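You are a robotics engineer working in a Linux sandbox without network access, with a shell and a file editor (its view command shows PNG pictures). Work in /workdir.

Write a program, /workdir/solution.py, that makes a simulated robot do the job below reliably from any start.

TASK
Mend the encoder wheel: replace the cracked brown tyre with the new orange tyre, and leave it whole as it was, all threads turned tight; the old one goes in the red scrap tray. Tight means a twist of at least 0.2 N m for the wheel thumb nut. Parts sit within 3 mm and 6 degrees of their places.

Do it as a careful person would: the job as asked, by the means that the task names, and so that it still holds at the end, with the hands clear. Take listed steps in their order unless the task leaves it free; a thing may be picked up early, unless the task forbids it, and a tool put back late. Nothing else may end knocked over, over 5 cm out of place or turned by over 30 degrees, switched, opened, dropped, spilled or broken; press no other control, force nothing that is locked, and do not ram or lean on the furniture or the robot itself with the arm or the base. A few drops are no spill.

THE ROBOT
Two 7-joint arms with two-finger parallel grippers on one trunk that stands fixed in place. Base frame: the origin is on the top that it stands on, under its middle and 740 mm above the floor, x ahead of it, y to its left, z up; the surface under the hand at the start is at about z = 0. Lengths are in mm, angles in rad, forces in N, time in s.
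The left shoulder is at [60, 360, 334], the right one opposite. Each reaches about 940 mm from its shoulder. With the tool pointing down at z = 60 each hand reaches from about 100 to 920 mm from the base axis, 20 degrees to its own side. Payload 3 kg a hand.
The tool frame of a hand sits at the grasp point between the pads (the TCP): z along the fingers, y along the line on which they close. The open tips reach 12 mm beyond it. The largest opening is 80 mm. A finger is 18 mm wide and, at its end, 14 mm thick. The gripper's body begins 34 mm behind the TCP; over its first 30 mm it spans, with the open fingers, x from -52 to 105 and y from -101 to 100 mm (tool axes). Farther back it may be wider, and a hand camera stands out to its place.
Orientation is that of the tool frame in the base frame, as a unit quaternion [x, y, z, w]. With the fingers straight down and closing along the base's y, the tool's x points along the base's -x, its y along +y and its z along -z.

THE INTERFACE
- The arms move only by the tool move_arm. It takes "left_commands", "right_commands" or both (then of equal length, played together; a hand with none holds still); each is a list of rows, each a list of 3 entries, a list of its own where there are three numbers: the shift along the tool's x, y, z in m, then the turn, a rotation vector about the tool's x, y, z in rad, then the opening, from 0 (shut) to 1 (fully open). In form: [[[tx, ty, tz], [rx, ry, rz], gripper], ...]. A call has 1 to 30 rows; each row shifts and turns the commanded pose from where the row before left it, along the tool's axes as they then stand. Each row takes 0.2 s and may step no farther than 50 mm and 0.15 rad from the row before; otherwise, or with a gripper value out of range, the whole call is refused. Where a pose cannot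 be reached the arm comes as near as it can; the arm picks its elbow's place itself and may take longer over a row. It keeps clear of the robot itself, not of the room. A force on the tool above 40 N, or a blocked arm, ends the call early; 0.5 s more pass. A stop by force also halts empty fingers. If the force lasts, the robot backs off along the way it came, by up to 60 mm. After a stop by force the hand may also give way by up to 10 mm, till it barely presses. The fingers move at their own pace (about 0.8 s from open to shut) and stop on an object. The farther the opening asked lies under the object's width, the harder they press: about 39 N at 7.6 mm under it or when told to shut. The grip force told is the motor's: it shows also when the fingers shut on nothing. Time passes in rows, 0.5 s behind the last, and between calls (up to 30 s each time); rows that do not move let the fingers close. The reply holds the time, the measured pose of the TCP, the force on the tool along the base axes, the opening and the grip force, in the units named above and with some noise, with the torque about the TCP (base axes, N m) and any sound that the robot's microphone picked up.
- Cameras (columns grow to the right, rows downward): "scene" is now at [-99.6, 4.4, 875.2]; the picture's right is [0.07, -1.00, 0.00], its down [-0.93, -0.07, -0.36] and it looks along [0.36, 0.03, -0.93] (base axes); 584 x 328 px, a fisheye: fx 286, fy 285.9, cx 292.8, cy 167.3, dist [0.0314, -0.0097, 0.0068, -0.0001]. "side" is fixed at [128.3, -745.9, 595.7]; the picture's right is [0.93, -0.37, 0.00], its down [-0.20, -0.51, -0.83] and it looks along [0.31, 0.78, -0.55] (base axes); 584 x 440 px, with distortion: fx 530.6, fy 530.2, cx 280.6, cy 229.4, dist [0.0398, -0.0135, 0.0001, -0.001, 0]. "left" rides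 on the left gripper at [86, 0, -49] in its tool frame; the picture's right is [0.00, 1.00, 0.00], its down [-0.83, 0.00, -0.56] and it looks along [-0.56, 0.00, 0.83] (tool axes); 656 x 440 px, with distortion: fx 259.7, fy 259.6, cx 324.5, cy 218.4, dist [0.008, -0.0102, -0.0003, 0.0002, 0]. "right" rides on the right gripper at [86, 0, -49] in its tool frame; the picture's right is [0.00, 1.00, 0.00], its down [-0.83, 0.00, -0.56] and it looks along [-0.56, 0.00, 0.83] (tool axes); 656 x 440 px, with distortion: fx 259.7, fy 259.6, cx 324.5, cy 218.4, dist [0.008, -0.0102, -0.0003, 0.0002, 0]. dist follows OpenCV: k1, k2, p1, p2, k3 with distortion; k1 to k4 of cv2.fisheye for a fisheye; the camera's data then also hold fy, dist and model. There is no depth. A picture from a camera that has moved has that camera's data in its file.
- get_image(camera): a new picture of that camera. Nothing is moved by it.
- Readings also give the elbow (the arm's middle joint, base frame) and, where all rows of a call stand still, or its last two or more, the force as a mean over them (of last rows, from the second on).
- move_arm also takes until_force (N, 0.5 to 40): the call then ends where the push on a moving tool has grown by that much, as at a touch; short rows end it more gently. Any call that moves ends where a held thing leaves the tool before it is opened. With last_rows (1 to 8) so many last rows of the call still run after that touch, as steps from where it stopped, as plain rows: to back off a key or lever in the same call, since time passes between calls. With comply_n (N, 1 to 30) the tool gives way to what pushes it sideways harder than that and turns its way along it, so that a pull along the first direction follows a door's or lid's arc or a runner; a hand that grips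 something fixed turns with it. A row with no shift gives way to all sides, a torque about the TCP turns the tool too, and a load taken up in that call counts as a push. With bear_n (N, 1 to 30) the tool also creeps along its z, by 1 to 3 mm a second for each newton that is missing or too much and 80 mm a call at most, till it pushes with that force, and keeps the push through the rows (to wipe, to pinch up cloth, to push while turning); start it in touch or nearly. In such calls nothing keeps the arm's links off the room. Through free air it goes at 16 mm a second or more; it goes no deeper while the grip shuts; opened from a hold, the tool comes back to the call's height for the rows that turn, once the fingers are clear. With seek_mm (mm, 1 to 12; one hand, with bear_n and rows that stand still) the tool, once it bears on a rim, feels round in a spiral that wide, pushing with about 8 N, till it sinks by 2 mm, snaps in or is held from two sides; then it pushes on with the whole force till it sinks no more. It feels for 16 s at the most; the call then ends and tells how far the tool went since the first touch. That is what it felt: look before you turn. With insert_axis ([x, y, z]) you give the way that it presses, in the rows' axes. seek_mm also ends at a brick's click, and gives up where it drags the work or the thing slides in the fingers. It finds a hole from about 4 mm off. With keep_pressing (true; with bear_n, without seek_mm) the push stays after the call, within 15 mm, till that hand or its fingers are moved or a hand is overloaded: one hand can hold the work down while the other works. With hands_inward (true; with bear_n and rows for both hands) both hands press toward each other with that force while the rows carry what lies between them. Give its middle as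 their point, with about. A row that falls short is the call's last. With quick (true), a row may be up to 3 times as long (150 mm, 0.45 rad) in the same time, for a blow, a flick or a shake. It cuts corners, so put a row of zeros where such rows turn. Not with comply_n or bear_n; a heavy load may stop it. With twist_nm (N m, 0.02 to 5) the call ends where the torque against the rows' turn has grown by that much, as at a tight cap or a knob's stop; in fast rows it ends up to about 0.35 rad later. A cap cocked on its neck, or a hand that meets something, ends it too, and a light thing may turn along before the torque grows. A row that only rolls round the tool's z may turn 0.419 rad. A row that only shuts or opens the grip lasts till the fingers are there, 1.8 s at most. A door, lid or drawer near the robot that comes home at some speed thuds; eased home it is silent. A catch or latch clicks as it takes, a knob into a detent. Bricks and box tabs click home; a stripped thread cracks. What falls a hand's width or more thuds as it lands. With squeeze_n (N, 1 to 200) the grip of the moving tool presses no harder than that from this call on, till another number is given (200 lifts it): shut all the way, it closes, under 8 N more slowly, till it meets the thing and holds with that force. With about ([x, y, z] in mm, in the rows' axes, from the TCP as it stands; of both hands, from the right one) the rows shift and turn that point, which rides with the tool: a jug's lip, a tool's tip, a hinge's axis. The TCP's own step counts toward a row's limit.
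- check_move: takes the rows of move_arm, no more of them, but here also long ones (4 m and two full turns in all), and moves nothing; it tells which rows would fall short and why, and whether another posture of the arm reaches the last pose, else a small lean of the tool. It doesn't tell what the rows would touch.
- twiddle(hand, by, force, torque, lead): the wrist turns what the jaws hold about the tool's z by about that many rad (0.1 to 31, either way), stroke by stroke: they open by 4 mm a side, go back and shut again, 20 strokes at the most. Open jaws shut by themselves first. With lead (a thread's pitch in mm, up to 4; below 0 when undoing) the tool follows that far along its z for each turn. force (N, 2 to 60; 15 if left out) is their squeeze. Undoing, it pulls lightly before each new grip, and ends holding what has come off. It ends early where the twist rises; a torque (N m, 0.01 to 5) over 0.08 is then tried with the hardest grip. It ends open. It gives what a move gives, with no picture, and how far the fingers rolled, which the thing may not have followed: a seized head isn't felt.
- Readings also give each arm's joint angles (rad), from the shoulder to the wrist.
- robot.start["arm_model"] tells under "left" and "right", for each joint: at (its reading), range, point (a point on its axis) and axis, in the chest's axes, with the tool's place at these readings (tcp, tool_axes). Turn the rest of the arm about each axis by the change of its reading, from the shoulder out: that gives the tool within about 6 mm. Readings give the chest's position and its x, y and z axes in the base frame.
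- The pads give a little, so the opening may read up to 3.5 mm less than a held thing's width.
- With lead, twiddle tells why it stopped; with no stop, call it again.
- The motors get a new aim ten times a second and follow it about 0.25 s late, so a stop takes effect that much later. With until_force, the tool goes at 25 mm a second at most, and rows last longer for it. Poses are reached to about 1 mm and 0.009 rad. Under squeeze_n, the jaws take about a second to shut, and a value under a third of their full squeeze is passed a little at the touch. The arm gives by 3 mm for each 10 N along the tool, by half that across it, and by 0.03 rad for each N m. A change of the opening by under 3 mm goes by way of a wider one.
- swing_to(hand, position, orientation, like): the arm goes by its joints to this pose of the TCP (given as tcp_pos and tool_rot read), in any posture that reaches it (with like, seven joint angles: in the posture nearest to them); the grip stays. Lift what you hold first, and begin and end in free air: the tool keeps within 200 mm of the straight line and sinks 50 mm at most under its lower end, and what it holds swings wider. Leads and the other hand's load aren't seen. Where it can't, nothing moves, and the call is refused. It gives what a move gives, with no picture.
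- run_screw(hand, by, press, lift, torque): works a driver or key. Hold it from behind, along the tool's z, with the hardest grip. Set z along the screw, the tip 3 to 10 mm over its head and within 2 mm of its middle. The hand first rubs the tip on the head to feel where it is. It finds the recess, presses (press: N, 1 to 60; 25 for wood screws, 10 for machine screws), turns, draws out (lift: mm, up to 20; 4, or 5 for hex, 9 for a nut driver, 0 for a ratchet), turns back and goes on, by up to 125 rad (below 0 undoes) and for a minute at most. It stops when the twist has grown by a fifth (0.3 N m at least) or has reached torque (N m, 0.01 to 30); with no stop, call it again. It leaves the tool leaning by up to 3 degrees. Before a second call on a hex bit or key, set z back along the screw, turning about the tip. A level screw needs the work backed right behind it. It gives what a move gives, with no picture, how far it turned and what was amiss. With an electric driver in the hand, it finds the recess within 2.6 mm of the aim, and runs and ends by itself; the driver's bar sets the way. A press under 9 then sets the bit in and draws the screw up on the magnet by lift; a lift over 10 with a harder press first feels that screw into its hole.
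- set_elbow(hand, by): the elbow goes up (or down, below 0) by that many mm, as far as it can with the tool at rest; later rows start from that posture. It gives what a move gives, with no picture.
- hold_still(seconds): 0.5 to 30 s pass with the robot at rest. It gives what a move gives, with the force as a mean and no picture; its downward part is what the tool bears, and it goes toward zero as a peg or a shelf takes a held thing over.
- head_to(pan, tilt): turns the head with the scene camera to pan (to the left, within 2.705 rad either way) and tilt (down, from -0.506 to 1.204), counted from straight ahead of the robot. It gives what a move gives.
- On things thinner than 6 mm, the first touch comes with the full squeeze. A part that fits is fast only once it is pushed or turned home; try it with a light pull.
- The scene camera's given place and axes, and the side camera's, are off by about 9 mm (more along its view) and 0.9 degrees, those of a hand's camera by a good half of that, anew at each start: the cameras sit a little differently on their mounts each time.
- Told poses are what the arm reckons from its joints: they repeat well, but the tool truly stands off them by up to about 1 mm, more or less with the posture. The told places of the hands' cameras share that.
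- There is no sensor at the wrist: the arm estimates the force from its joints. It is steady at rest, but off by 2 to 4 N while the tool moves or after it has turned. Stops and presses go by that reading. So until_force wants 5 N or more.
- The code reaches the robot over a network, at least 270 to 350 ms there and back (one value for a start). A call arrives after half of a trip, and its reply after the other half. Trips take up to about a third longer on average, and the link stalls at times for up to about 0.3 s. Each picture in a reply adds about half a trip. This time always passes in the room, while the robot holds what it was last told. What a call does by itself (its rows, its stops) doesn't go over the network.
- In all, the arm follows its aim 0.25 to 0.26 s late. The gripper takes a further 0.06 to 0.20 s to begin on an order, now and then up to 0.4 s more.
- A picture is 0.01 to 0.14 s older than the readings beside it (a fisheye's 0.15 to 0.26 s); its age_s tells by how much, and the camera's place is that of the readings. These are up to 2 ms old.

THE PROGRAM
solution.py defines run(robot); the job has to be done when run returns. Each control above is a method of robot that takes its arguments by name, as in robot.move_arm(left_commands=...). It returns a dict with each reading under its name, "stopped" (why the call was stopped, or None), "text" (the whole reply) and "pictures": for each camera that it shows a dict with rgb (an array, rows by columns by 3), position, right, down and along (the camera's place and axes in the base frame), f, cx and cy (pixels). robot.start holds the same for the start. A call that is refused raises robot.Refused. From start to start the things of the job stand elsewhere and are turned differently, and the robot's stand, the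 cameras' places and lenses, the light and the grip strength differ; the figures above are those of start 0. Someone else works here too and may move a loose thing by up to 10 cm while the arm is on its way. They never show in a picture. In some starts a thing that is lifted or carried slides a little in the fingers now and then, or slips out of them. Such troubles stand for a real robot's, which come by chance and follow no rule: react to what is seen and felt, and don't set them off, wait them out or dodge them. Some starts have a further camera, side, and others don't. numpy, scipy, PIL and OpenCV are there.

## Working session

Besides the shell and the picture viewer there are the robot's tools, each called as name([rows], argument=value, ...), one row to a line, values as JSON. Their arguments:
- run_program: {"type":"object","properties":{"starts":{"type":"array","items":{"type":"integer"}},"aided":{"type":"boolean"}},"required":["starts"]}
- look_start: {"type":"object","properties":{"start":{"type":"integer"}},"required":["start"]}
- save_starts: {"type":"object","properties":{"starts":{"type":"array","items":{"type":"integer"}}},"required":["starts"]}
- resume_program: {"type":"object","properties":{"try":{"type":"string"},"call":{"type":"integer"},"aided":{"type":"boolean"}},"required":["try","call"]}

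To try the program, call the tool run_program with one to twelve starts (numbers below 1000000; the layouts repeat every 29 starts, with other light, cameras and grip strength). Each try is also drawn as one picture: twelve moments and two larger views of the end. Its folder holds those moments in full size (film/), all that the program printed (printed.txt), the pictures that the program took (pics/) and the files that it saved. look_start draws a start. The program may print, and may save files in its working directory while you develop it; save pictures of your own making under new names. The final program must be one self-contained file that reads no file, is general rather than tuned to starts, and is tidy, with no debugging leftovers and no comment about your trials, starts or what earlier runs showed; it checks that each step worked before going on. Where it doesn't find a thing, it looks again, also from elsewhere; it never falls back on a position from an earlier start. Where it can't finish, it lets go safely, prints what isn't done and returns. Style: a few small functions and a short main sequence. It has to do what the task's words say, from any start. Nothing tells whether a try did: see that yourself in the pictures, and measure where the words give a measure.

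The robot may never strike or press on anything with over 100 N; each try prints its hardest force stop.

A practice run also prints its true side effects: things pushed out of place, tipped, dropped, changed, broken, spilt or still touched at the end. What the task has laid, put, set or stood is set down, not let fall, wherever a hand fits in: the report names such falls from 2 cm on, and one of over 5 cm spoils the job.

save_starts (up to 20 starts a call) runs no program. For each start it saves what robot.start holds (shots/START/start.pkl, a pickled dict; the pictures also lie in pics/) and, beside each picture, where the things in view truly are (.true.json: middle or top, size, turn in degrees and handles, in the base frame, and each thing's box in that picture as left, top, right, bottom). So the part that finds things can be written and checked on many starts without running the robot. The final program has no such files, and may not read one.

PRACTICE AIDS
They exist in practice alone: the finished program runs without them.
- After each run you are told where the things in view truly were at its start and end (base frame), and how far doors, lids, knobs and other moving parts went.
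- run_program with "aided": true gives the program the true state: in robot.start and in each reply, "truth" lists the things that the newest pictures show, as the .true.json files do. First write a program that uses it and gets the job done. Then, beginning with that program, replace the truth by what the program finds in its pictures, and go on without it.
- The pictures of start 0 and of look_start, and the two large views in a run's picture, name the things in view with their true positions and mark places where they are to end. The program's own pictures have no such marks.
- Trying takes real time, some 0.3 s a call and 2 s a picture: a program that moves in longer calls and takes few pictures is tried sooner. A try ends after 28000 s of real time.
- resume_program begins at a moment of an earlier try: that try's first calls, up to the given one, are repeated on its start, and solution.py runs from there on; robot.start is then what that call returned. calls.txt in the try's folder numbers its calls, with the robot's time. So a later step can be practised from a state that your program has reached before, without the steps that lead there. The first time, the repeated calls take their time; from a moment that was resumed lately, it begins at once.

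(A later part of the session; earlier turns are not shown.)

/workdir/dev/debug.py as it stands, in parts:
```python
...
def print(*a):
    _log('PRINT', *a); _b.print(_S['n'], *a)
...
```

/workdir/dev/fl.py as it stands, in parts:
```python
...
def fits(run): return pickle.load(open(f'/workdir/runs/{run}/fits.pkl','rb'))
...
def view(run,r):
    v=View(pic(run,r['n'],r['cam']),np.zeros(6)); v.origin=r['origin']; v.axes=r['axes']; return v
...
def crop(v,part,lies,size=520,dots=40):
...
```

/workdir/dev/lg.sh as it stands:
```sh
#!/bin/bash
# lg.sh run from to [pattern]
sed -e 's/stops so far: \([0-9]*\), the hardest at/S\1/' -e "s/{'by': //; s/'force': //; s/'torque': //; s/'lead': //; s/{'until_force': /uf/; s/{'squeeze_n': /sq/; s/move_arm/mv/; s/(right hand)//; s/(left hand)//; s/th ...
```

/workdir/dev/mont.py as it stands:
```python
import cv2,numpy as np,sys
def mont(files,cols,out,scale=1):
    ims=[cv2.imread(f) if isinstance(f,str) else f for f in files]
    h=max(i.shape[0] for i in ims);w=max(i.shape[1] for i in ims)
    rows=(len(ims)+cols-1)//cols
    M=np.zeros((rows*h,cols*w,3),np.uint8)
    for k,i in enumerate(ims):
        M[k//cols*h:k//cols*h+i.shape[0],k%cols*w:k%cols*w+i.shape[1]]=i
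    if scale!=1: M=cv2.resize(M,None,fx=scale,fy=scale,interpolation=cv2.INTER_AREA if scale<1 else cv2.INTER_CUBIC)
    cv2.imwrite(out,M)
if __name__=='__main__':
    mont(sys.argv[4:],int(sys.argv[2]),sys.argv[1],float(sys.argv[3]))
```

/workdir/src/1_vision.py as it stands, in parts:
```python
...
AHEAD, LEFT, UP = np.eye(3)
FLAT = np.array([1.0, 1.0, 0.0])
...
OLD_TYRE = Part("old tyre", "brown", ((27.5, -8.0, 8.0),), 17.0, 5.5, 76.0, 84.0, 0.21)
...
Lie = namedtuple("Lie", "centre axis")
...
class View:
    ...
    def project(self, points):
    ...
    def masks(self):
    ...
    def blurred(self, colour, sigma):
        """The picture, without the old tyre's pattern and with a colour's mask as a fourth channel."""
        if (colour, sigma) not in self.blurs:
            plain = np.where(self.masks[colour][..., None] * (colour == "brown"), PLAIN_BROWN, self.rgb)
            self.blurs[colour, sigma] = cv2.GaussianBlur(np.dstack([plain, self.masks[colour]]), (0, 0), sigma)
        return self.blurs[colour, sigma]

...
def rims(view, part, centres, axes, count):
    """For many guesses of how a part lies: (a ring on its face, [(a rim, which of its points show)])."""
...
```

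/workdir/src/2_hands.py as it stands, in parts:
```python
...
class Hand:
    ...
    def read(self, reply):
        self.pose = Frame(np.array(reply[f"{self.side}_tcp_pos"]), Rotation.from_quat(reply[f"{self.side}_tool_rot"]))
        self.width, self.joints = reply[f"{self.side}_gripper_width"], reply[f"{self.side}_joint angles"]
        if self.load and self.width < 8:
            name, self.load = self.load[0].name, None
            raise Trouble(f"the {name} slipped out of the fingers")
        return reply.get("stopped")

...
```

run_program(starts=[107,108,109,111,112,120,121,125,126,127])

```text
start 107: the program ran to its end; ended at 951 s after 510 calls; force stops 0; side effects: none; picture: runs/025_start107/film.png
truly, at the start (base frame, mm): new orange tyre middle [149.0, 135.0, 8.0], turned 106.0 degrees; blue side plate middle [270.0, 0.0, 91.0], turned -90.0 degrees; wheel thumb nut middle [270.0, 0.0, 105.0], turned -90.0 degrees; cracked brown tyre middle [270.0, 0.0, 76.0], turned -90.0 degrees; scrap top [320.0, -235.0, 4.0], turned -90.0 degrees; leaflet middle [561.0, -14.0, 133.0], turned -96.0 degrees; smooth black tyre middle [385.0, 200.0, 8.0], turned -90.0 degrees
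truly, at the end (base frame, mm): new orange tyre middle [270.0, 0.0, 76.0], turned -29.0 degrees; blue side plate middle [270.0, 0.0, 91.0], turned -93.0 degrees; wheel thumb nut middle [270.0, 0.0, 105.0], turned -78.0 degrees; cracked brown tyre middle [319.0, -235.0, 12.0], turned -97.0 degrees; scrap top [320.0, -236.0, 4.0], turned -90.0 degrees; red scrap tray middle [320.0, -236.0, 14.0], turned -90.0 degrees; leaflet middle [561.0, -14.0, 133.0], turned -96.0 degrees; core tube middle [365.0, -515.0, 26.0], turned -90.0 degrees; needle holder middle [295.0, -555.0, 14.0], turned -90.0 degrees; small blue seal middle [226.0, -555.0, 4.0], turned -90.0 degrees; plunger needle middle [295.0, -600.0, 29.0], turned -90.0 degrees
122 Trouble: the thumb nut slipped out of the fingers
366 Trouble: the thumb nut has moved
510 The wheel has its new tyre, the nut is tight, and the old tyre is in the tray.

start 108: the program ran to its end; ended at 634 s after 372 calls; force stops 0; side effects: none; picture: runs/025_start108/film.png
truly, at the start (base frame, mm): new orange tyre middle [218.0, 201.0, 8.0], turned 46.0 degrees; blue side plate middle [270.0, 50.0, 91.0], turned -90.0 degrees; wheel thumb nut middle [270.0, 50.0, 105.0], turned -90.0 degrees; cracked brown tyre middle [270.0, 50.0, 76.0], turned -90.0 degrees; scrap top [320.0, -185.0, 4.0], turned -90.0 degrees; leaflet middle [534.0, 15.0, 133.0], turned -91.0 degrees; red scrap tray middle [320.0, -185.0, 14.0], turned -90.0 degrees; smooth black tyre middle [385.0, 250.0, 8.0], turned -90.0 degrees
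truly, at the end (base frame, mm): new orange tyre middle [270.0, 50.0, 76.0], turned 60.0 degrees; blue side plate middle [270.0, 50.0, 91.0], turned 164.0 degrees; wheel thumb nut middle [270.0, 50.0, 105.0], turned -107.0 degrees; cracked brown tyre middle [318.0, -182.0, 12.0], turned -90.0 degrees; scrap top [320.0, -185.0, 4.0], turned -90.0 degrees; red scrap tray middle [320.0, -185.0, 14.0], turned -90.0 degrees; leaflet middle [534.0, 15.0, 133.0], turned -91.0 degrees; plunger needle middle [295.0, -460.0, 29.0], turned -90.0 degrees; core tube middle [365.0, -465.0, 26.0], turned -90.0 degrees; small blue seal middle [222.0, -445.0, 4.0], turned -90.0 degrees; plunger needle middle [295.0, -505.0, 29.0], turned -90.0 degrees; needle holder middle [295.0, -505.0, 14.0], turned -90.0 degrees; core tube middle [361.0, -525.0, 26.0], turned -90.0 degrees; small blue seal middle [226.0, -505.0, 4.0], turned -90.0 degrees
372 The wheel has its new tyre, the nut is tight, and the old tyre is in the tray.

start 109: the program ran to its end; ended at 650 s after 373 calls; force stops 0; side effects: none; picture: runs/025_start109/film.png
truly, at the start (base frame, mm): new orange tyre middle [117.0, 114.0, 8.0], turned 58.0 degrees; blue side plate middle [270.0, 50.0, 91.0], turned -90.0 degrees; wheel thumb nut middle [270.0, 50.0, 105.0], turned -90.0 degrees; cracked brown tyre middle [270.0, 50.0, 76.0], turned -90.0 degrees; scrap top [320.0, -185.0, 4.0], turned -90.0 degrees; leaflet middle [505.0, -13.0, 133.0], turned -90.0 degrees; smooth black tyre middle [385.0, 250.0, 8.0], turned -90.0 degrees; red scrap tray middle [320.0, -185.0, 14.0], turned -90.0 degrees
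truly, at the end (base frame, mm): new orange tyre middle [270.0, 50.0, 76.0], turned 163.0 degrees; blue side plate middle [269.0, 50.0, 91.0], turned -76.0 degrees; wheel thumb nut middle [270.0, 50.0, 105.0], turned -16.0 degrees; cracked brown tyre middle [320.0, -185.0, 12.0], turned -91.0 degrees; scrap top [320.0, -185.0, 4.0], turned -90.0 degrees; red scrap tray middle [320.0, -185.0, 14.0], turned -90.0 degrees; leaflet middle [505.0, -13.0, 133.0], turned -90.0 degrees; plunger needle middle [295.0, -460.0, 29.0], turned -90.0 degrees; core tube middle [365.0, -465.0, 26.0], turned -90.0 degrees; small blue seal middle [222.0, -445.0, 4.0], turned -90.0 degrees; plunger needle middle [295.0, -505.0, 29.0], turned -90.0 degrees; needle holder middle [295.0, -505.0, 14.0], turned -90.0 degrees; core tube middle [361.0, -525.0, 26.0], turned -90.0 degrees; small blue seal middle [226.0, -505.0, 4.0], turned -90.0 degrees
373 The wheel has its new tyre, the nut is tight, and the old tyre is in the tray.

start 111: the program ran to its end; ended at 797 s after 433 calls; force stops 0; side effects: none; picture: runs/025_start111/film.png
truly, at the start (base frame, mm): new orange tyre middle [209.0, 265.0, 8.0], turned 46.0 degrees; blue side plate middle [220.0, 50.0, 91.0], turned -90.0 degrees; wheel thumb nut middle [220.0, 50.0, 105.0], turned -90.0 degrees; cracked brown tyre middle [220.0, 50.0, 76.0], turned -90.0 degrees; scrap top [270.0, -185.0, 4.0], turned -90.0 degrees; leaflet middle [494.0, 2.0, 133.0], turned -91.0 degrees; smooth black tyre middle [335.0, 250.0, 8.0], turned -90.0 degrees; red scrap tray middle [270.0, -185.0, 14.0], turned -90.0 degrees
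truly, at the end (base frame, mm): new orange tyre middle [220.0, 50.0, 76.0], turned -104.0 degrees; blue side plate middle [219.0, 50.0, 91.0], turned -91.0 degrees; wheel thumb nut middle [220.0, 50.0, 105.0], turned -130.0 degrees; cracked brown tyre middle [269.0, -185.0, 12.0], turned -90.0 degrees; scrap top [270.0, -185.0, 4.0], turned -90.0 degrees; red scrap tray middle [270.0, -185.0, 14.0], turned -90.0 degrees; leaflet middle [494.0, 2.0, 133.0], turned -91.0 degrees; plunger needle middle [245.0, -460.0, 29.0], turned -90.0 degrees; core tube middle [315.0, -465.0, 26.0], turned -90.0 degrees; small blue seal middle [172.0, -445.0, 4.0], turned -90.0 degrees; plunger needle middle [245.0, -505.0, 29.0], turned -90.0 degrees; needle holder middle [245.0, -505.0, 14.0], turned -90.0 degrees; core tube middle [311.0, -525.0, 26.0], turned -90.0 degrees; small blue seal middle [176.0, -505.0, 4.0], turned -90.0 degrees; plunger needle middle [245.0, -550.0, 29.0], turned -90.0 degrees
433 The wheel has its new tyre, the nut is tight, and the old tyre is in the tray.

start 112: the program ran to its end; ended at 736 s after 437 calls; force stops 0; side effects: none; picture: runs/025_start112/film.png
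truly, at the start (base frame, mm): new orange tyre middle [200.0, -40.0, 8.0], turned 88.0 degrees; blue side plate middle [270.0, 50.0, 91.0], turned -90.0 degrees; wheel thumb nut middle [270.0, 50.0, 105.0], turned -90.0 degrees; cracked brown tyre middle [270.0, 50.0, 76.0], turned -90.0 degrees; scrap top [320.0, -185.0, 4.0], turned -90.0 degrees; leaflet middle [583.0, 60.0, 133.0], turned -89.0 degrees; smooth black tyre middle [385.0, 250.0, 8.0], turned -90.0 degrees; core tube middle [365.0, -465.0, 26.0], turned -90.0 degrees; core tube middle [361.0, -525.0, 26.0], turned -90.0 degrees; plunger needle middle [295.0, -460.0, 29.0], turned -90.0 degrees; plunger needle middle [295.0, -505.0, 29.0], turned -90.0 degrees; red scrap tray middle [320.0, -185.0, 14.0], turned -90.0 degrees; core tube middle [365.0, -585.0, 26.0], turned -90.0 degrees
truly, at the end (base frame, mm): new orange tyre middle [270.0, 51.0, 76.0], turned 178.0 degrees; blue side plate middle [270.0, 50.0, 91.0], turned -108.0 degrees; wheel thumb nut middle [270.0, 50.0, 105.0], turned -133.0 degrees; cracked brown tyre middle [317.0, -187.0, 12.0], turned -89.0 degrees; scrap top [320.0, -185.0, 4.0], turned -90.0 degrees; red scrap tray middle [320.0, -185.0, 14.0], turned -90.0 degrees; plunger needle middle [295.0, -460.0, 29.0], turned -90.0 degrees; core tube middle [365.0, -465.0, 26.0], turned -90.0 degrees; small blue seal middle [222.0, -445.0, 4.0], turned -90.0 degrees; plunger needle middle [295.0, -505.0, 29.0], turned -90.0 degrees; leaflet middle [583.0, 60.0, 133.0], turned -89.0 degrees; needle holder middle [295.0, -505.0, 14.0], turned -90.0 degrees; core tube middle [361.0, -525.0, 26.0], turned -90.0 degrees; small blue seal middle [226.0, -505.0, 4.0], turned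 -90.0 degrees; plunger needle middle [295.0, -550.0, 29.0], turned -90.0 degrees
237 Trouble: the side plate has moved
437 The wheel has its new tyre, the nut is tight, and the old tyre is in the tray.

start 120: the program ran to its end; ended at 813 s after 467 calls; force stops 0; side effects: none; picture: runs/025_start120/film.png
truly, at the start (base frame, mm): new orange tyre middle [159.0, 204.0, 8.0], turned 177.0 degrees; blue side plate middle [270.0, -50.0, 91.0], turned -90.0 degrees; wheel thumb nut middle [270.0, -50.0, 105.0], turned -90.0 degrees; cracked brown tyre middle [270.0, -50.0, 76.0], turned -90.0 degrees; scrap top [320.0, -285.0, 4.0], turned -90.0 degrees; leaflet middle [576.0, 23.0, 133.0], turned -91.0 degrees; smooth black tyre middle [385.0, 150.0, 8.0], turned -90.0 degrees; red scrap tray middle [320.0, -285.0, 14.0], turned -90.0 degrees
truly, at the end (base frame, mm): new orange tyre middle [270.0, -50.0, 76.0], turned 162.0 degrees; blue side plate middle [270.0, -50.0, 91.0], turned -91.0 degrees; wheel thumb nut middle [270.0, -50.0, 105.0], turned -177.0 degrees; cracked brown tyre middle [318.0, -284.0, 12.0], turned -89.0 degrees; scrap top [320.0, -285.0, 4.0], turned -90.0 degrees; red scrap tray middle [320.0, -285.0, 14.0], turned -90.0 degrees; core tube middle [365.0, -565.0, 26.0], turned -90.0 degrees; small blue seal middle [222.0, -545.0, 4.0], turned -90.0 degrees; plunger needle middle [295.0, -605.0, 29.0], turned -90.0 degrees; needle holder middle [295.0, -605.0, 14.0], turned -90.0 degrees; core tube middle [361.0, -625.0, 26.0], turned -90.0 degrees; small blue seal middle [226.0, -605.0, 4.0], turned -90.0 degrees; plunger needle middle [295.0, -650.0, 29.0], turned -90.0 degrees
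467 The wheel has its new tyre, the nut is tight, and the old tyre is in the tray.

start 121: the program ran to its end; ended at 808 s after 456 calls; force stops 0; side effects: none; picture: runs/025_start121/film.png
truly, at the start (base frame, mm): new orange tyre middle [229.0, 256.0, 8.0], turned 67.0 degrees; blue side plate middle [220.0, 50.0, 91.0], turned -90.0 degrees; wheel thumb nut middle [220.0, 50.0, 105.0], turned -90.0 degrees; cracked brown tyre middle [220.0, 50.0, 76.0], turned -90.0 degrees; scrap top [270.0, -185.0, 4.0], turned -90.0 degrees; leaflet middle [506.0, -49.0, 133.0], turned -84.0 degrees; smooth black tyre middle [335.0, 250.0, 8.0], turned -90.0 degrees; red scrap tray middle [270.0, -185.0, 14.0], turned -90.0 degrees
truly, at the end (base frame, mm): new orange tyre middle [220.0, 50.0, 76.0], turned -84.0 degrees; blue side plate middle [220.0, 49.0, 91.0], turned 9.0 degrees; wheel thumb nut middle [220.0, 50.0, 105.0], turned 171.0 degrees; cracked brown tyre middle [267.0, -185.0, 12.0], turned -82.0 degrees; scrap top [270.0, -185.0, 4.0], turned -90.0 degrees; red scrap tray middle [270.0, -185.0, 14.0], turned -90.0 degrees; leaflet middle [506.0, -49.0, 133.0], turned -84.0 degrees; core tube middle [315.0, -465.0, 26.0], turned -90.0 degrees; needle holder middle [245.0, -505.0, 14.0], turned -90.0 degrees; core tube middle [311.0, -525.0, 26.0], turned -90.0 degrees
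285 Trouble: the side plate has moved
456 The wheel has its new tyre, the nut is tight, and the old tyre is in the tray.

start 125: the program ran to its end; ended at 747 s after 433 calls; force stops 0; side effects: none; picture: runs/025_start125/film.png
truly, at the start (base frame, mm): new orange tyre middle [225.0, 119.0, 8.0], turned -40.0 degrees; blue side plate middle [270.0, -50.0, 91.0], turned -90.0 degrees; wheel thumb nut middle [270.0, -50.0, 105.0], turned -90.0 degrees; cracked brown tyre middle [270.0, -50.0, 76.0], turned -90.0 degrees; scrap top [320.0, -285.0, 4.0], turned -90.0 degrees; leaflet middle [559.0, -129.0, 133.0], turned -93.0 degrees; smooth black tyre middle [385.0, 150.0, 8.0], turned -90.0 degrees; red scrap tray middle [320.0, -285.0, 14.0], turned -90.0 degrees; core tube middle [365.0, -565.0, 26.0], turned -90.0 degrees; plunger needle middle [295.0, -560.0, 29.0], turned -90.0 degrees; plunger needle middle [295.0, -605.0, 29.0], turned -90.0 degrees; core tube middle [361.0, -625.0, 26.0], turned -90.0 degrees; needle holder middle [295.0, -605.0, 14.0], turned -90.0 degrees; plunger needle middle [295.0, -650.0, 29.0], turned -90.0 degrees
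truly, at the end (base frame, mm): new orange tyre middle [270.0, -50.0, 76.0], turned -42.0 degrees; blue side plate middle [270.0, -50.0, 91.0], turned -91.0 degrees; wheel thumb nut middle [270.0, -50.0, 105.0], turned 103.0 degrees; cracked brown tyre middle [318.0, -286.0, 12.0], turned -84.0 degrees; scrap top [320.0, -286.0, 4.0], turned -90.0 degrees; red scrap tray middle [320.0, -286.0, 14.0], turned -90.0 degrees; leaflet middle [559.0, -129.0, 133.0], turned -93.0 degrees; plunger needle middle [295.0, -560.0, 29.0], turned -90.0 degrees; core tube middle [365.0, -565.0, 26.0], turned -90.0 degrees; small blue seal middle [222.0, -545.0, 4.0], turned -90.0 degrees; plunger needle middle [295.0, -605.0, 29.0], turned -90.0 degrees; needle holder middle [295.0, -605.0, 14.0], turned -90.0 degrees; core tube middle [361.0, -625.0, 26.0], turned -90.0 degrees; small blue seal middle [226.0, -605.0, 4.0], turned -90.0 degrees; plunger needle middle [295.0, -650.0, 29.0], turned -90.0 degrees
433 The wheel has its new tyre, the nut is tight, and the old tyre is in the tray.

start 126: the program ran to its end; ended at 2255 s after 1286 calls; force stops 0; side effects: none; picture: runs/025_start126/film.png
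truly, at the start (base frame, mm): new orange tyre middle [188.0, -20.0, 8.0], turned 154.0 degrees; blue side plate middle [270.0, 0.0, 91.0], turned -90.0 degrees; wheel thumb nut middle [270.0, 0.0, 105.0], turned -90.0 degrees; cracked brown tyre middle [270.0, 0.0, 76.0], turned -90.0 degrees; scrap top [320.0, -235.0, 4.0], turned -90.0 degrees; leaflet middle [576.0, 88.0, 133.0], turned -91.0 degrees; red scrap tray middle [320.0, -235.0, 14.0], turned -90.0 degrees; core tube middle [365.0, -515.0, 26.0], turned -90.0 degrees; smooth black tyre middle [385.0, 200.0, 8.0], turned -90.0 degrees; plunger needle middle [295.0, -510.0, 29.0], turned -90.0 degrees
truly, at the end (base frame, mm): new orange tyre middle [270.0, 0.0, 76.0], turned 139.0 degrees; blue side plate middle [269.0, 0.0, 91.0], turned -46.0 degrees; wheel thumb nut middle [270.0, 0.0, 105.0], turned -116.0 degrees; cracked brown tyre middle [318.0, -235.0, 12.0], turned -90.0 degrees; scrap top [320.0, -235.0, 4.0], turned -90.0 degrees; red scrap tray middle [320.0, -235.0, 14.0], turned -90.0 degrees; plunger needle middle [295.0, -510.0, 29.0], turned -90.0 degrees; core tube middle [365.0, -515.0, 26.0], turned -90.0 degrees; small blue seal middle [222.0, -495.0, 4.0], turned -90.0 degrees; plunger needle middle [295.0, -555.0, 29.0], turned -90.0 degrees; needle holder middle [295.0, -555.0, 14.0], turned -90.0 degrees; core tube middle [361.0, -575.0, 26.0], turned -90.0 degrees; small blue seal middle [226.0, -555.0, 4.0], turned -90.0 degrees
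296 Trouble: the old tyre is nowhere to be seen
399 Trouble: the old tyre is nowhere to be seen
539 Trouble: the old tyre is nowhere to be seen
635 Trouble: the old tyre is nowhere to be seen
752 Trouble: the old tyre is nowhere to be seen
895 Trouble: the old tyre is nowhere to be seen
996 Trouble: the old tyre is nowhere to be seen
1286 The wheel has its new tyre, the nut is tight, and the old tyre is in the tray.

start 127: the program ran to its end; ended at 816 s after 484 calls; force stops 0; side effects: none; picture: runs/025_start127/film.png
truly, at the start (base frame, mm): new orange tyre middle [164.0, 201.0, 8.0], turned -107.0 degrees; blue side plate middle [270.0, -50.0, 91.0], turned -90.0 degrees; wheel thumb nut middle [270.0, -50.0, 105.0], turned -90.0 degrees; cracked brown tyre middle [270.0, -50.0, 76.0], turned -90.0 degrees; scrap top [320.0, -285.0, 4.0], turned -90.0 degrees; leaflet middle [548.0, -127.0, 133.0], turned -101.0 degrees; smooth black tyre middle [385.0, 150.0, 8.0], turned -90.0 degrees; core tube middle [365.0, -565.0, 26.0], turned -90.0 degrees; plunger needle middle [295.0, -560.0, 29.0], turned -90.0 degrees
truly, at the end (base frame, mm): new orange tyre middle [270.0, -50.0, 76.0], turned -99.0 degrees; blue side plate middle [270.0, -51.0, 91.0], turned -106.0 degrees; wheel thumb nut middle [270.0, -50.0, 105.0], turned -177.0 degrees; cracked brown tyre middle [320.0, -285.0, 12.0], turned -85.0 degrees; scrap top [320.0, -286.0, 4.0], turned -90.0 degrees; red scrap tray middle [320.0, -286.0, 14.0], turned -90.0 degrees; leaflet middle [548.0, -127.0, 133.0], turned -101.0 degrees; plunger needle middle [295.0, -560.0, 29.0], turned -90.0 degrees; core tube middle [365.0, -565.0, 26.0], turned -90.0 degrees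; small blue seal middle [222.0, -545.0, 4.0], turned -90.0 degrees; plunger needle middle [295.0, -605.0, 29.0], turned -90.0 degrees; needle holder middle [295.0, -605.0, 14.0], turned -90.0 degrees; core tube middle [361.0, -625.0, 26.0], turned -90.0 degrees; small blue seal middle [226.0, -605.0, 4.0], turned -90.0 degrees; plunger needle middle [295.0, -650.0, 29.0], turned -90.0 degrees
484 The wheel has its new tyre, the nut is tight, and the old tyre is in the tray.
```

```bash
cd /workdir; W=170 dev/lg.sh 025_start126 140 230 'FIT.*old|>>> (find|pick|scrap|in_tray|set_down)|PRINT|MOUNT' | awk '{k=$1" "$3; if (c[k]++<4) print}' | head -70; grep MOUNT runs/025_start126/log.txt
```

```text
146 268 >>> set_down
158 288 >>> find side plate
162 293 >>> find old tyre
166 298 FIT fit_any_way<lie_among old tyre [269.45 2.1 76.99] [0. 0.] up q 0.42
166 298 FIT fit_any_way<lie_among old tyre [269.47 2.19 77.03] [0. 2.] up q 0.45
166 298 FIT fit_any_way<lie_among old tyre [275.73 3.43 79.42] [74. 9.] DOWN q 0.33
166 298 FIT fit_any_way<lie_among old tyre [271.11 2.02 72.8 ] [30. 36.] DOWN q 0.18
166 298 >>> in_tray old tyre
166 298 >>> pick_up old tyre
170 302 FIT fit_any_way<lie_near old tyre [269.57 1.59 76.92] [0. 0.] up q 0.42
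170 302 FIT fit_any_way<lie_near old tyre [270.61 2.07 75.37] [-2. 1.] up q 0.45
172 305 FIT fit_any_way<lie_near old tyre [269.86 1.92 76.67] [0. 0.] up q 0.37
172 305 FIT fit_any_way<lie_near old tyre [269.29 1.82 76.51] [-2. -0.] up q 0.42
176 314 >>> scrap
180 317 >>> set_down
185 321 FIT <genexpr><lie_in_hand old tyre [ 317.58 -233.85 57.41] [-0. 0.] up q 0.15
185 321 FIT <genexpr><lie_in_hand old tyre [ 313.73 -234.25 58.88] [-0. -0.] up q 0.15
191 333 >>> find old tyre
193 333 FIT fit_any_way<lie_among old tyre [ 316.65 -233.93 15.47] [0. 0.] up q 0.20
193 333 FIT fit_any_way<lie_among old tyre [ 317.26 -234.06 14.47] [-3. 3.] up q 0.25
193 333 FIT fit_any_way<lie_among old tyre [ 322.1 -233.38 10.99] [ 43. -30.] DOWN q 0.17
193 333 FIT fit_any_way<lie_among old tyre [ 323.76 -233.46 6.76] [-37. 34.] up q 0.17
197 338 FIT fit_any_way<lie_among old tyre [ 322.05 -231.24 -4.6 ] [0. 0.] up q 0.16
197 338 FIT fit_any_way<lie_among old tyre [ 315.03 -231.6 14.06] [ 7. -9.] up q 0.17
197 338 FIT fit_any_way<lie_among old tyre [ 318.17 -233.97 22.67] [47. -7.] DOWN q 0.15
197 338 FIT fit_any_way<lie_among old tyre [ 323.55 -232.23 -0.78] [-24. 37.] up q 0.15
201 346 FIT fit_any_way<lie_among old tyre [ 316.83 -231.92 5.1 ] [0. 0.] up q 0.11
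201 346 FIT fit_any_way<lie_among old tyre [ 334.8 -233.55 29. ] [12. 10.] up q 0.14
201 346 FIT fit_any_way<lie_among old tyre [ 316.05 -233.66 13.51] [41. 10.] up q 0.13
201 346 FIT fit_any_way<lie_among old tyre [ 313.73 -232.53 1.54] [30. 35.] up q 0.09
225 395 FIT fit_any_way<lie_among old tyre [278.5 1.58 16.8 ] [0. 0.] up q 0.01
225 395 FIT fit_any_way<lie_among old tyre [273.64 4.41 1.99] [33. -7.] up q 0.01
225 395 FIT fit_any_way<lie_among old tyre [280.11 2.66 -14.19] [ 74. -16.] DOWN q 0.01
225 395 FIT fit_any_way<lie_among old tyre [278.58 -13.31 1.23] [31. 39.] up q 0.01
230 406 FIT fit_any_way<lie_among old tyre [270.21 18.09 7.28] [0. 0.] up q 0.01
230 406 FIT fit_any_way<lie_among old tyre [277.82 15.23 -16.8 ] [-33. 37.] up q 0.02
230 406 FIT fit_any_way<lie_among old tyre [273.39 15.38 -11.3 ] [ 56. -34.] up q 0.02
230 406 FIT fit_any_way<lie_among old tyre [276.69 15.74 -16.8 ] [-29. 38.] up q 0.02
32 55 MOUNT [22, 24, 26, 28, 30, 32] [268.   6.   0.] [-2.85 -0.96  2.32] [ -7.3    7.58 -14.55] [270.06   1.29   0.  ] 0.0017636926945869382 [4, 3, 4, 3, 4, 4] 0.1928984368986566
257 459 MOUNT [247, 249, 251, 253, 255, 257] [270.06   1.29   0.  ] [-0.76 -1.71 -2.87] [ 5.84 -4.67  1.89] [270.16   1.35   0.  ] 0.0004786181221827424 [4, 4, 4, 4, 4, 4] 0.1461714471356039
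```

```bash
cd /workdir && cat dev/fl.py; for s in 107 108 109 111 112 120 121 125 126 127; do echo $s; grep "FIT fit_any_way<lie_among" runs/025_start$s/log.txt | awk '{k=$1; q=$NF; n[k]=$5" "$6; if(!(k in f)){f[k]=q; o[++i]=k} } END{for(j=1;j<=i&&j<=16;j++) printf "%s:%s=%s ", o[j], substr(n[o[j]],1,3), f[o[j]]; print ""}'; done
```

```text
import sys,pickle,json,time,glob,os
sys.path.insert(0,'/workdir/dev')
for f in sorted(glob.glob('/workdir/src/[0-9]*.py')): exec(open(f).read())
from geo import load
from mont import mont
np.set_printoptions(suppress=True,precision=2,linewidth=200)
def fits(run): return pickle.load(open(f'/workdir/runs/{run}/fits.pkl','rb'))
import functools
@functools.cache
def picmap(run):
    ns=[int(l.split()[0]) for l in open(f'/workdir/runs/{run}/log.txt') if l.split()[2:3]==['pic']]
    fs=sorted([f for f in glob.glob(f'/workdir/runs/{run}/pics/*.png') if '/000_' not in f],key=lambda f:int(os.path.basename(f).split('_')[0]))
    return dict(zip(ns,fs))
def pic(run,n,cam=None): return load(picmap(run)[n])
def view(run,r):
    v=View(pic(run,r['n'],r['cam']),np.zeros(6)); v.origin=r['origin']; v.axes=r['axes']; return v
PARTS={p.name:p for p in (NUT,PLATE,OLD_TYRE,NEW_TYRE)}
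def crop(v,part,lies,size=520,dots=40):
    c=v.project(lies[0].centre); h=max(5,int(1.35*max(d[0] for d in part.drums)*v.picture["f"]/((lies[0].centre-v.origin)@v.axes[:,2])))
    s=size/(2*h); M=np.array([[s,0,size/2-s*c[0]],[0,s,size/2-s*c[1]]])
    im=cv2.warpAffine(v.picture['rgb'][...,::-1].copy(),M,(size,size),flags=cv2.INTER_CUBIC)
    a=np.linspace(0,2*np.pi,dots,endpoint=False)
    for l,col in zip(lies,[(0,0,255),(0,255,255),(255,0,255)]):
        u,w=np.linalg.svd(l.axis[None])[2][1:]
        for r,z in [(d[0],d[k]) for d in part.drums for k in (1,2)]+[(part.bore,part.drums[-1][2])]:
            for p in v.project(l.centre+z*l.axis+r*(np.cos(a)[:,None]*u+np.sin(a)[:,None]*w)):
                cv2.circle(im,tuple(((M@np.r_[p,1])*8).astype(int).tolist()),9,col,-1,cv2.LINE_AA,3)
    return im
if __name__=='__main__':
    ims=[]
    for a in sys.argv[1:]:
        run,ns=a.split(':'); F=fits(run)['fits']
        for n in ns.split(','):
            r=[r for r in F if r['n']==int(n)]; r=max(r,key=lambda r:r['q']); im=crop(view(run,r),PARTS[r['part']],[Lie(*r['lie'])]); cv2.putText(im,f'{run}:{n}',(5,20),0,0.6,(0,255,255),2); ims.append(im)
    mont(ims,3,'/workdir/dev/a.png')
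107
37:thu=0.50 127:thu=0.75 131:sid=0.55 157:sid=0.71 161:old=0.50 212:old=0.43 234:new=0.65 265:new=0.54 269:sid=0.71 294:sid=0.56 298:thu=0.63 361:thu=0.68 372:thu=0.00 376:thu=0.73 493:thu=0.46 507:old=0.43 
108
35:thu=0.50 132:thu=0.69 136:sid=0.58 162:sid=0.68 166:old=0.52 193:old=0.38 199:new=0.64 225:new=0.55 229:sid=0.67 261:sid=0.57 265:thu=0.69 365:thu=0.51 369:old=0.40 
109
36:thu=0.55 131:thu=0.69 135:sid=0.58 161:sid=0.67 165:old=0.50 192:old=0.34 198:new=0.66 231:new=0.55 235:sid=0.68 261:sid=0.58 265:thu=0.69 366:thu=0.55 370:old=0.36 
111
37:thu=0.52 141:thu=0.70 145:sid=0.59 171:sid=0.73 175:old=0.48 226:old=0.41 243:new=0.65 271:new=0.57 275:sid=0.73 301:sid=0.59 305:thu=0.69 414:thu=0.53 430:old=0.40 
112
36:thu=0.56 133:thu=0.67 137:sid=0.55 163:sid=0.77 167:old=0.49 195:old=0.41 201:new=0.64 227:new=0.56 231:sid=0.77 242:sid=0.00 249:sid=0.73 283:sid=0.58 290:thu=0.68 427:thu=0.53 432:old=0.41 
120
36:thu=0.50 138:thu=0.68 142:sid=0.56 168:sid=0.74 172:old=0.47 224:old=0.42 249:new=0.61 280:new=0.66 311:new=0.55 315:sid=0.74 340:sid=0.55 344:thu=0.67 448:thu=0.51 464:old=0.43 
121
35:thu=0.57 143:thu=0.70 147:sid=0.60 173:sid=0.74 177:old=0.47 227:old=0.25 247:new=0.67 275:new=0.56 279:sid=0.75 290:sid=0.00 296:sid=0.74 327:sid=0.59 331:thu=0.70 438:thu=0.59 453:old=0.24 
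125
37:thu=0.54 145:thu=0.70 149:sid=0.57 173:sid=0.72 177:old=0.50 228:old=0.35 247:new=0.66 277:new=0.56 281:sid=0.73 305:sid=0.60 309:thu=0.68 416:thu=0.54 430:old=0.34 
126
37:thu=0.56 132:thu=0.68 136:sid=0.55 162:sid=0.74 166:old=0.42 193:old=0.20 197:old=0.16 201:old=0.11 225:old=0.01 230:old=0.01 234:old=0.01 263:old=0.00 267:old=0.00 271:old=0.00 287:old=0.01 292:old=0.01 
127
37:thu=0.54 139:thu=0.67 143:sid=0.56 167:sid=0.72 171:old=0.47 222:old=0.37 250:new=0.61 287:new=0.66 323:new=0.55 327:sid=0.72 355:sid=0.57 359:thu=0.67 467:thu=0.55 481:old=0.38 
```

```bash
cd /workdir && cat > dev/t1.py <<'E'
exec(open('/workdir/dev/fl.py').read().split("if __name__")[0])
ims=[]
for run,n in (('025_start126',193),('025_start121',227),('025_start107',212)):
    F=fits(run)['fits']; r=[r for r in F if r['n']==n][0]; v=view(run,r); l=Lie(*r['lie'])
    ims.append(crop(v,OLD_TYRE,[l],size=400,dots=1))
    c=v.project(l.centre).astype(int); h=55
    sl=(slice(c[1]-h,c[1]+h),slice(c[0]-h,c[0]+h))
    m=np.dstack([v.masks['orange'],v.masks['brown'],v.masks['red']])[sl]
    ims.append(cv2.resize((m*255).astype(np.uint8),(400,400),interpolation=0))
    ims.append(cv2.resize((np.clip(v.blurred('brown',1.1)[sl][...,2::-1]*1.5,0,1)*255).astype(np.uint8),(400,400),interpolation=0))
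    soft=cv2.GaussianBlur(v.rgb,(0,0),0.7); hsv=cv2.cvtColor(soft,cv2.COLOR_RGB2HSV)
    face,_=rims(v,OLD_TYRE,l.centre[None],l.axis[None],64)
    x=hsv[tuple(v.project(face[0]).round().astype(int)[:,::-1].T)]
    print(run,np.percentile(x,[5,25,50,75,95],axis=0).T)
    a=np.linspace(0,6.28,40); ring=l.centre*FLAT+4*UP+42*np.c_[np.cos(a),np.sin(a),0*a]
    x=hsv[tuple(v.project(ring).round().astype(int)[:,::-1].T)]; x[:,0]=(x[:,0]+180)%360-180
    print(' tray',np.percentile(x,[5,25,50,75,95],axis=0).T)
mont(ims,3,'/workdir/dev/a.png')
E
python3 dev/t1.py
```

```text
025_start126 [[18.3  22.2  26.33 33.15 39.3 ]
 [ 0.53  0.64  0.73  0.82  0.88]
 [ 0.14  0.18  0.23  0.32  0.49]]
 tray [[-3.09 -1.15 -0.59  0.13  1.44]
 [ 0.74  0.78  0.83  0.87  0.9 ]
 [ 0.29  0.3   0.32  0.35  0.39]]
025_start121 [[29.37 30.4  32.53 38.33 43.09]
 [ 0.49  0.67  0.73  0.79  0.84]
 [ 0.19  0.23  0.27  0.33  0.54]]
 tray [[ 7.22  7.65  8.49  9.4  10.64]
 [ 0.77  0.8   0.81  0.83  0.86]
 [ 0.28  0.31  0.36  0.4   0.43]]
025_start107 [[29.94 31.31 32.55 37.75 44.36]
 [ 0.49  0.61  0.71  0.78  0.86]
 [ 0.12  0.16  0.19  0.25  0.4 ]]
 tray [[6.12 6.78 7.5  8.06 8.62]
 [0.62 0.64 0.67 0.76 0.79]
 [0.28 0.31 0.32 0.34 0.36]]
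```

View /workdir/dev/a.png

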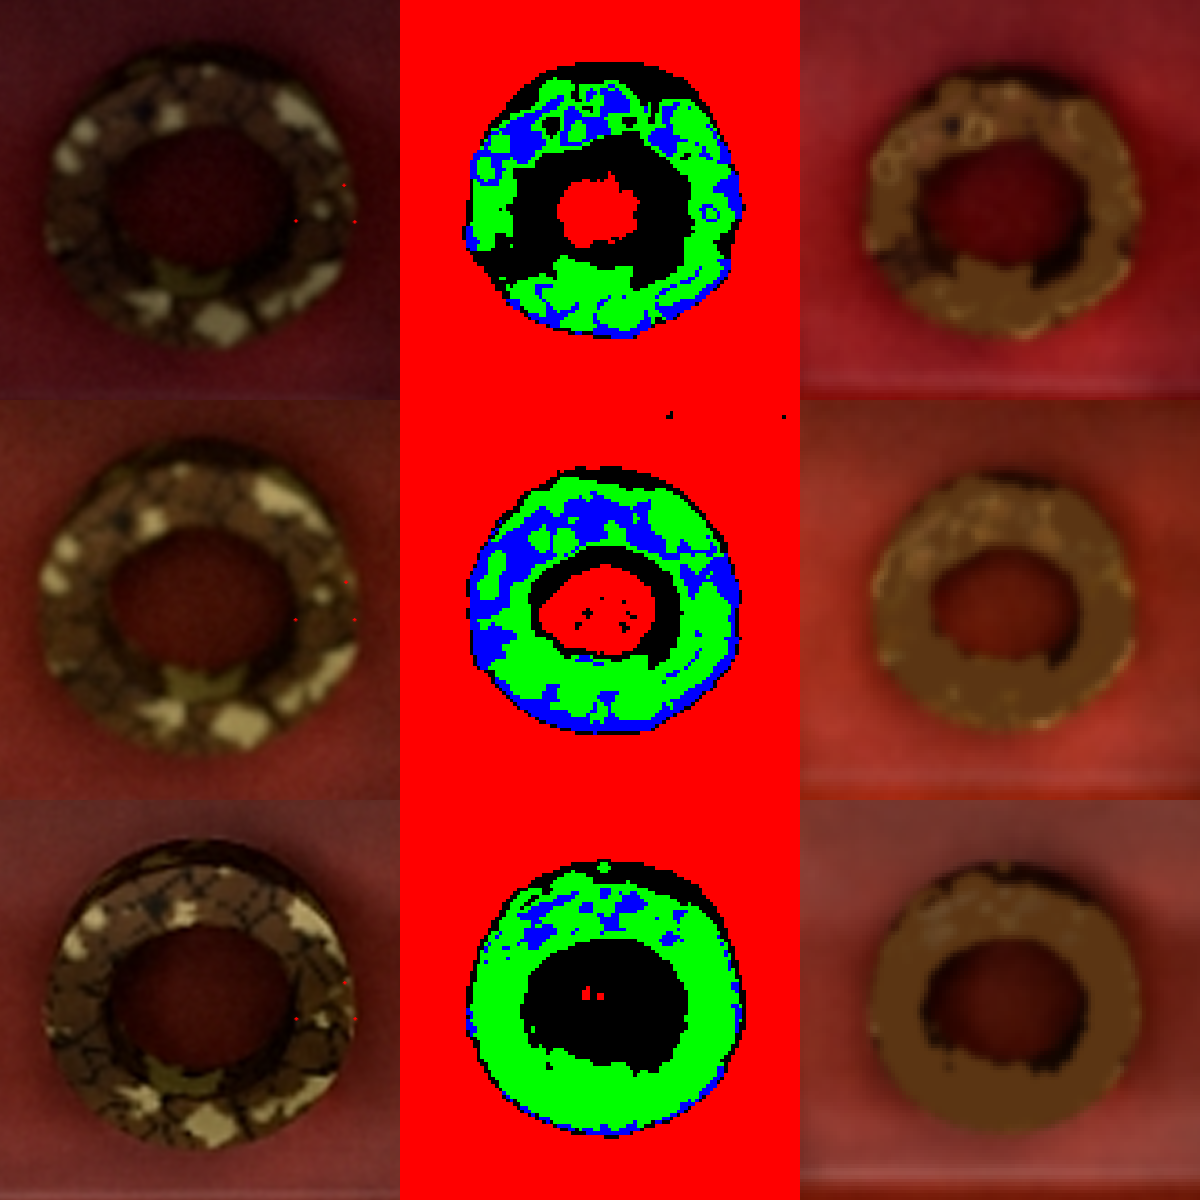

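save_starts(starts=[5000,5001,5002,5003,5004,5005,5006,5007,5008,5009,5010,5011,5012,5013,5014,5015,5016,5017,5018,5019])

```text
shots/5000: start.pkl, pics/000_scene.true.json, pics/000_right.true.json, pics/000_left.true.json, pics/000_side.true.json
shots/5001: start.pkl, pics/000_scene.true.json, pics/000_right.true.json, pics/000_left.true.json, pics/000_side.true.json
shots/5002: start.pkl, pics/000_scene.true.json, pics/000_right.true.json, pics/000_left.true.json, pics/000_side.true.json
shots/5003: start.pkl, pics/000_scene.true.json, pics/000_right.true.json, pics/000_left.true.json, pics/000_side.true.json
shots/5004: start.pkl, pics/000_scene.true.json, pics/000_right.true.json, pics/000_left.true.json, pics/000_side.true.json
shots/5005: start.pkl, pics/000_scene.true.json, pics/000_right.true.json, pics/000_left.true.json, pics/000_side.true.json
shots/5006: start.pkl, pics/000_scene.true.json, pics/000_right.true.json, pics/000_left.true.json, pics/000_side.true.json
shots/5007: start.pkl, pics/000_scene.true.json, pics/000_right.true.json, pics/000_left.true.json, pics/000_side.true.json
shots/5008: start.pkl, pics/000_scene.true.json, pics/000_right.true.json, pics/000_left.true.json, pics/000_side.true.json
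shots/5009: start.pkl, pics/000_scene.true.json, pics/000_right.true.json, pics/000_left.true.json, pics/000_side.true.json
shots/5010: start.pkl, pics/000_scene.true.json, pics/000_right.true.json, pics/000_left.true.json, pics/000_side.true.json
shots/5011: start.pkl, pics/000_scene.true.json, pics/000_right.true.json, pics/000_left.true.json, pics/000_side.true.json
shots/5012: start.pkl, pics/000_scene.true.json, pics/000_right.true.json, pics/000_left.true.json, pics/000_side.true.json
shots/5013: start.pkl, pics/000_scene.true.json, pics/000_right.true.json, pics/000_left.true.json, pics/000_side.true.json
shots/5014: start.pkl, pics/000_scene.true.json, pics/000_right.true.json, pics/000_left.true.json, pics/000_side.true.json
shots/5015: start.pkl, pics/000_scene.true.json, pics/000_right.true.json, pics/000_left.true.json, pics/000_side.true.json
shots/5016: start.pkl, pics/000_scene.true.json, pics/000_right.true.json, pics/000_left.true.json, pics/000_side.true.json
shots/5017: start.pkl, pics/000_scene.true.json, pics/000_right.true.json, pics/000_left.true.json, pics/000_side.true.json
shots/5018: start.pkl, pics/000_scene.true.json, pics/000_right.true.json, pics/000_left.true.json, pics/000_side.true.json
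shots/5019: start.pkl, pics/000_scene.true.json, pics/000_right.true.json, pics/000_left.true.json, pics/000_side.true.json
```

save_starts(starts=[5020,5021,5022,5023,5024,5025,5026,5027,5028,5029,5030,5031,5032,5033,5034,5035,5036,5037,5038,5039])

```text
shots/5020: start.pkl, pics/000_scene.true.json, pics/000_right.true.json, pics/000_left.true.json, pics/000_side.true.json
shots/5021: start.pkl, pics/000_scene.true.json, pics/000_right.true.json, pics/000_left.true.json, pics/000_side.true.json
shots/5022: start.pkl, pics/000_scene.true.json, pics/000_right.true.json, pics/000_left.true.json, pics/000_side.true.json
shots/5023: start.pkl, pics/000_scene.true.json, pics/000_right.true.json, pics/000_left.true.json, pics/000_side.true.json
shots/5024: start.pkl, pics/000_scene.true.json, pics/000_right.true.json, pics/000_left.true.json, pics/000_side.true.json
shots/5025: start.pkl, pics/000_scene.true.json, pics/000_right.true.json, pics/000_left.true.json, pics/000_side.true.json
shots/5026: start.pkl, pics/000_scene.true.json, pics/000_right.true.json, pics/000_left.true.json, pics/000_side.true.json
shots/5027: start.pkl, pics/000_scene.true.json, pics/000_right.true.json, pics/000_left.true.json, pics/000_side.true.json
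shots/5028: start.pkl, pics/000_scene.true.json, pics/000_right.true.json, pics/000_left.true.json, pics/000_side.true.json
shots/5029: start.pkl, pics/000_scene.true.json, pics/000_right.true.json, pics/000_left.true.json, pics/000_side.true.json
shots/5030: start.pkl, pics/000_scene.true.json, pics/000_right.true.json, pics/000_left.true.json, pics/000_side.true.json
shots/5031: start.pkl, pics/000_scene.true.json, pics/000_right.true.json, pics/000_left.true.json, pics/000_side.true.json
shots/5032: start.pkl, pics/000_scene.true.json, pics/000_right.true.json, pics/000_left.true.json, pics/000_side.true.json
shots/5033: start.pkl, pics/000_scene.true.json, pics/000_right.true.json, pics/000_left.true.json, pics/000_side.true.json
shots/5034: start.pkl, pics/000_scene.true.json, pics/000_right.true.json, pics/000_left.true.json, pics/000_side.true.json
shots/5035: start.pkl, pics/000_scene.true.json, pics/000_right.true.json, pics/000_left.true.json, pics/000_side.true.json
shots/5036: start.pkl, pics/000_scene.true.json, pics/000_right.true.json, pics/000_left.true.json, pics/000_side.true.json
shots/5037: start.pkl, pics/000_scene.true.json, pics/000_right.true.json, pics/000_left.true.json, pics/000_side.true.json
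shots/5038: start.pkl, pics/000_scene.true.json, pics/000_right.true.json, pics/000_left.true.json, pics/000_side.true.json
shots/5039: start.pkl, pics/000_scene.true.json, pics/000_right.true.json, pics/000_left.true.json, pics/000_side.true.json
```

save_starts(starts=[5040,5041,5042,5043,5044,5045,5046,5047,5048,5049,5050,5051,5052,5053,5054,5055,5056,5057,5058,5059])

```text
shots/5040: start.pkl, pics/000_scene.true.json, pics/000_right.true.json, pics/000_left.true.json, pics/000_side.true.json
shots/5041: start.pkl, pics/000_scene.true.json, pics/000_right.true.json, pics/000_left.true.json, pics/000_side.true.json
shots/5042: start.pkl, pics/000_scene.true.json, pics/000_right.true.json, pics/000_left.true.json, pics/000_side.true.json
shots/5043: start.pkl, pics/000_scene.true.json, pics/000_right.true.json, pics/000_left.true.json, pics/000_side.true.json
shots/5044: start.pkl, pics/000_scene.true.json, pics/000_right.true.json, pics/000_left.true.json, pics/000_side.true.json
shots/5045: start.pkl, pics/000_scene.true.json, pics/000_right.true.json, pics/000_left.true.json, pics/000_side.true.json
shots/5046: start.pkl, pics/000_scene.true.json, pics/000_right.true.json, pics/000_left.true.json, pics/000_side.true.json
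shots/5047: start.pkl, pics/000_scene.true.json, pics/000_right.true.json, pics/000_left.true.json, pics/000_side.true.json
shots/5048: start.pkl, pics/000_scene.true.json, pics/000_right.true.json, pics/000_left.true.json, pics/000_side.true.json
shots/5049: start.pkl, pics/000_scene.true.json, pics/000_right.true.json, pics/000_left.true.json, pics/000_side.true.json
shots/5050: start.pkl, pics/000_scene.true.json, pics/000_right.true.json, pics/000_left.true.json, pics/000_side.true.json
shots/5051: start.pkl, pics/000_scene.true.json, pics/000_right.true.json, pics/000_left.true.json, pics/000_side.true.json
shots/5052: start.pkl, pics/000_scene.true.json, pics/000_right.true.json, pics/000_left.true.json, pics/000_side.true.json
shots/5053: start.pkl, pics/000_scene.true.json, pics/000_right.true.json, pics/000_left.true.json, pics/000_side.true.json
shots/5054: start.pkl, pics/000_scene.true.json, pics/000_right.true.json, pics/000_left.true.json, pics/000_side.true.json
shots/5055: start.pkl, pics/000_scene.true.json, pics/000_right.true.json, pics/000_left.true.json, pics/000_side.true.json
shots/5056: start.pkl, pics/000_scene.true.json, pics/000_right.true.json, pics/000_left.true.json, pics/000_side.true.json
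shots/5057: start.pkl, pics/000_scene.true.json, pics/000_right.true.json, pics/000_left.true.json, pics/000_side.true.json
shots/5058: start.pkl, pics/000_scene.true.json, pics/000_right.true.json, pics/000_left.true.json, pics/000_side.true.json
shots/5059: start.pkl, pics/000_scene.true.json, pics/000_right.true.json, pics/000_left.true.json, pics/000_side.true.json
```

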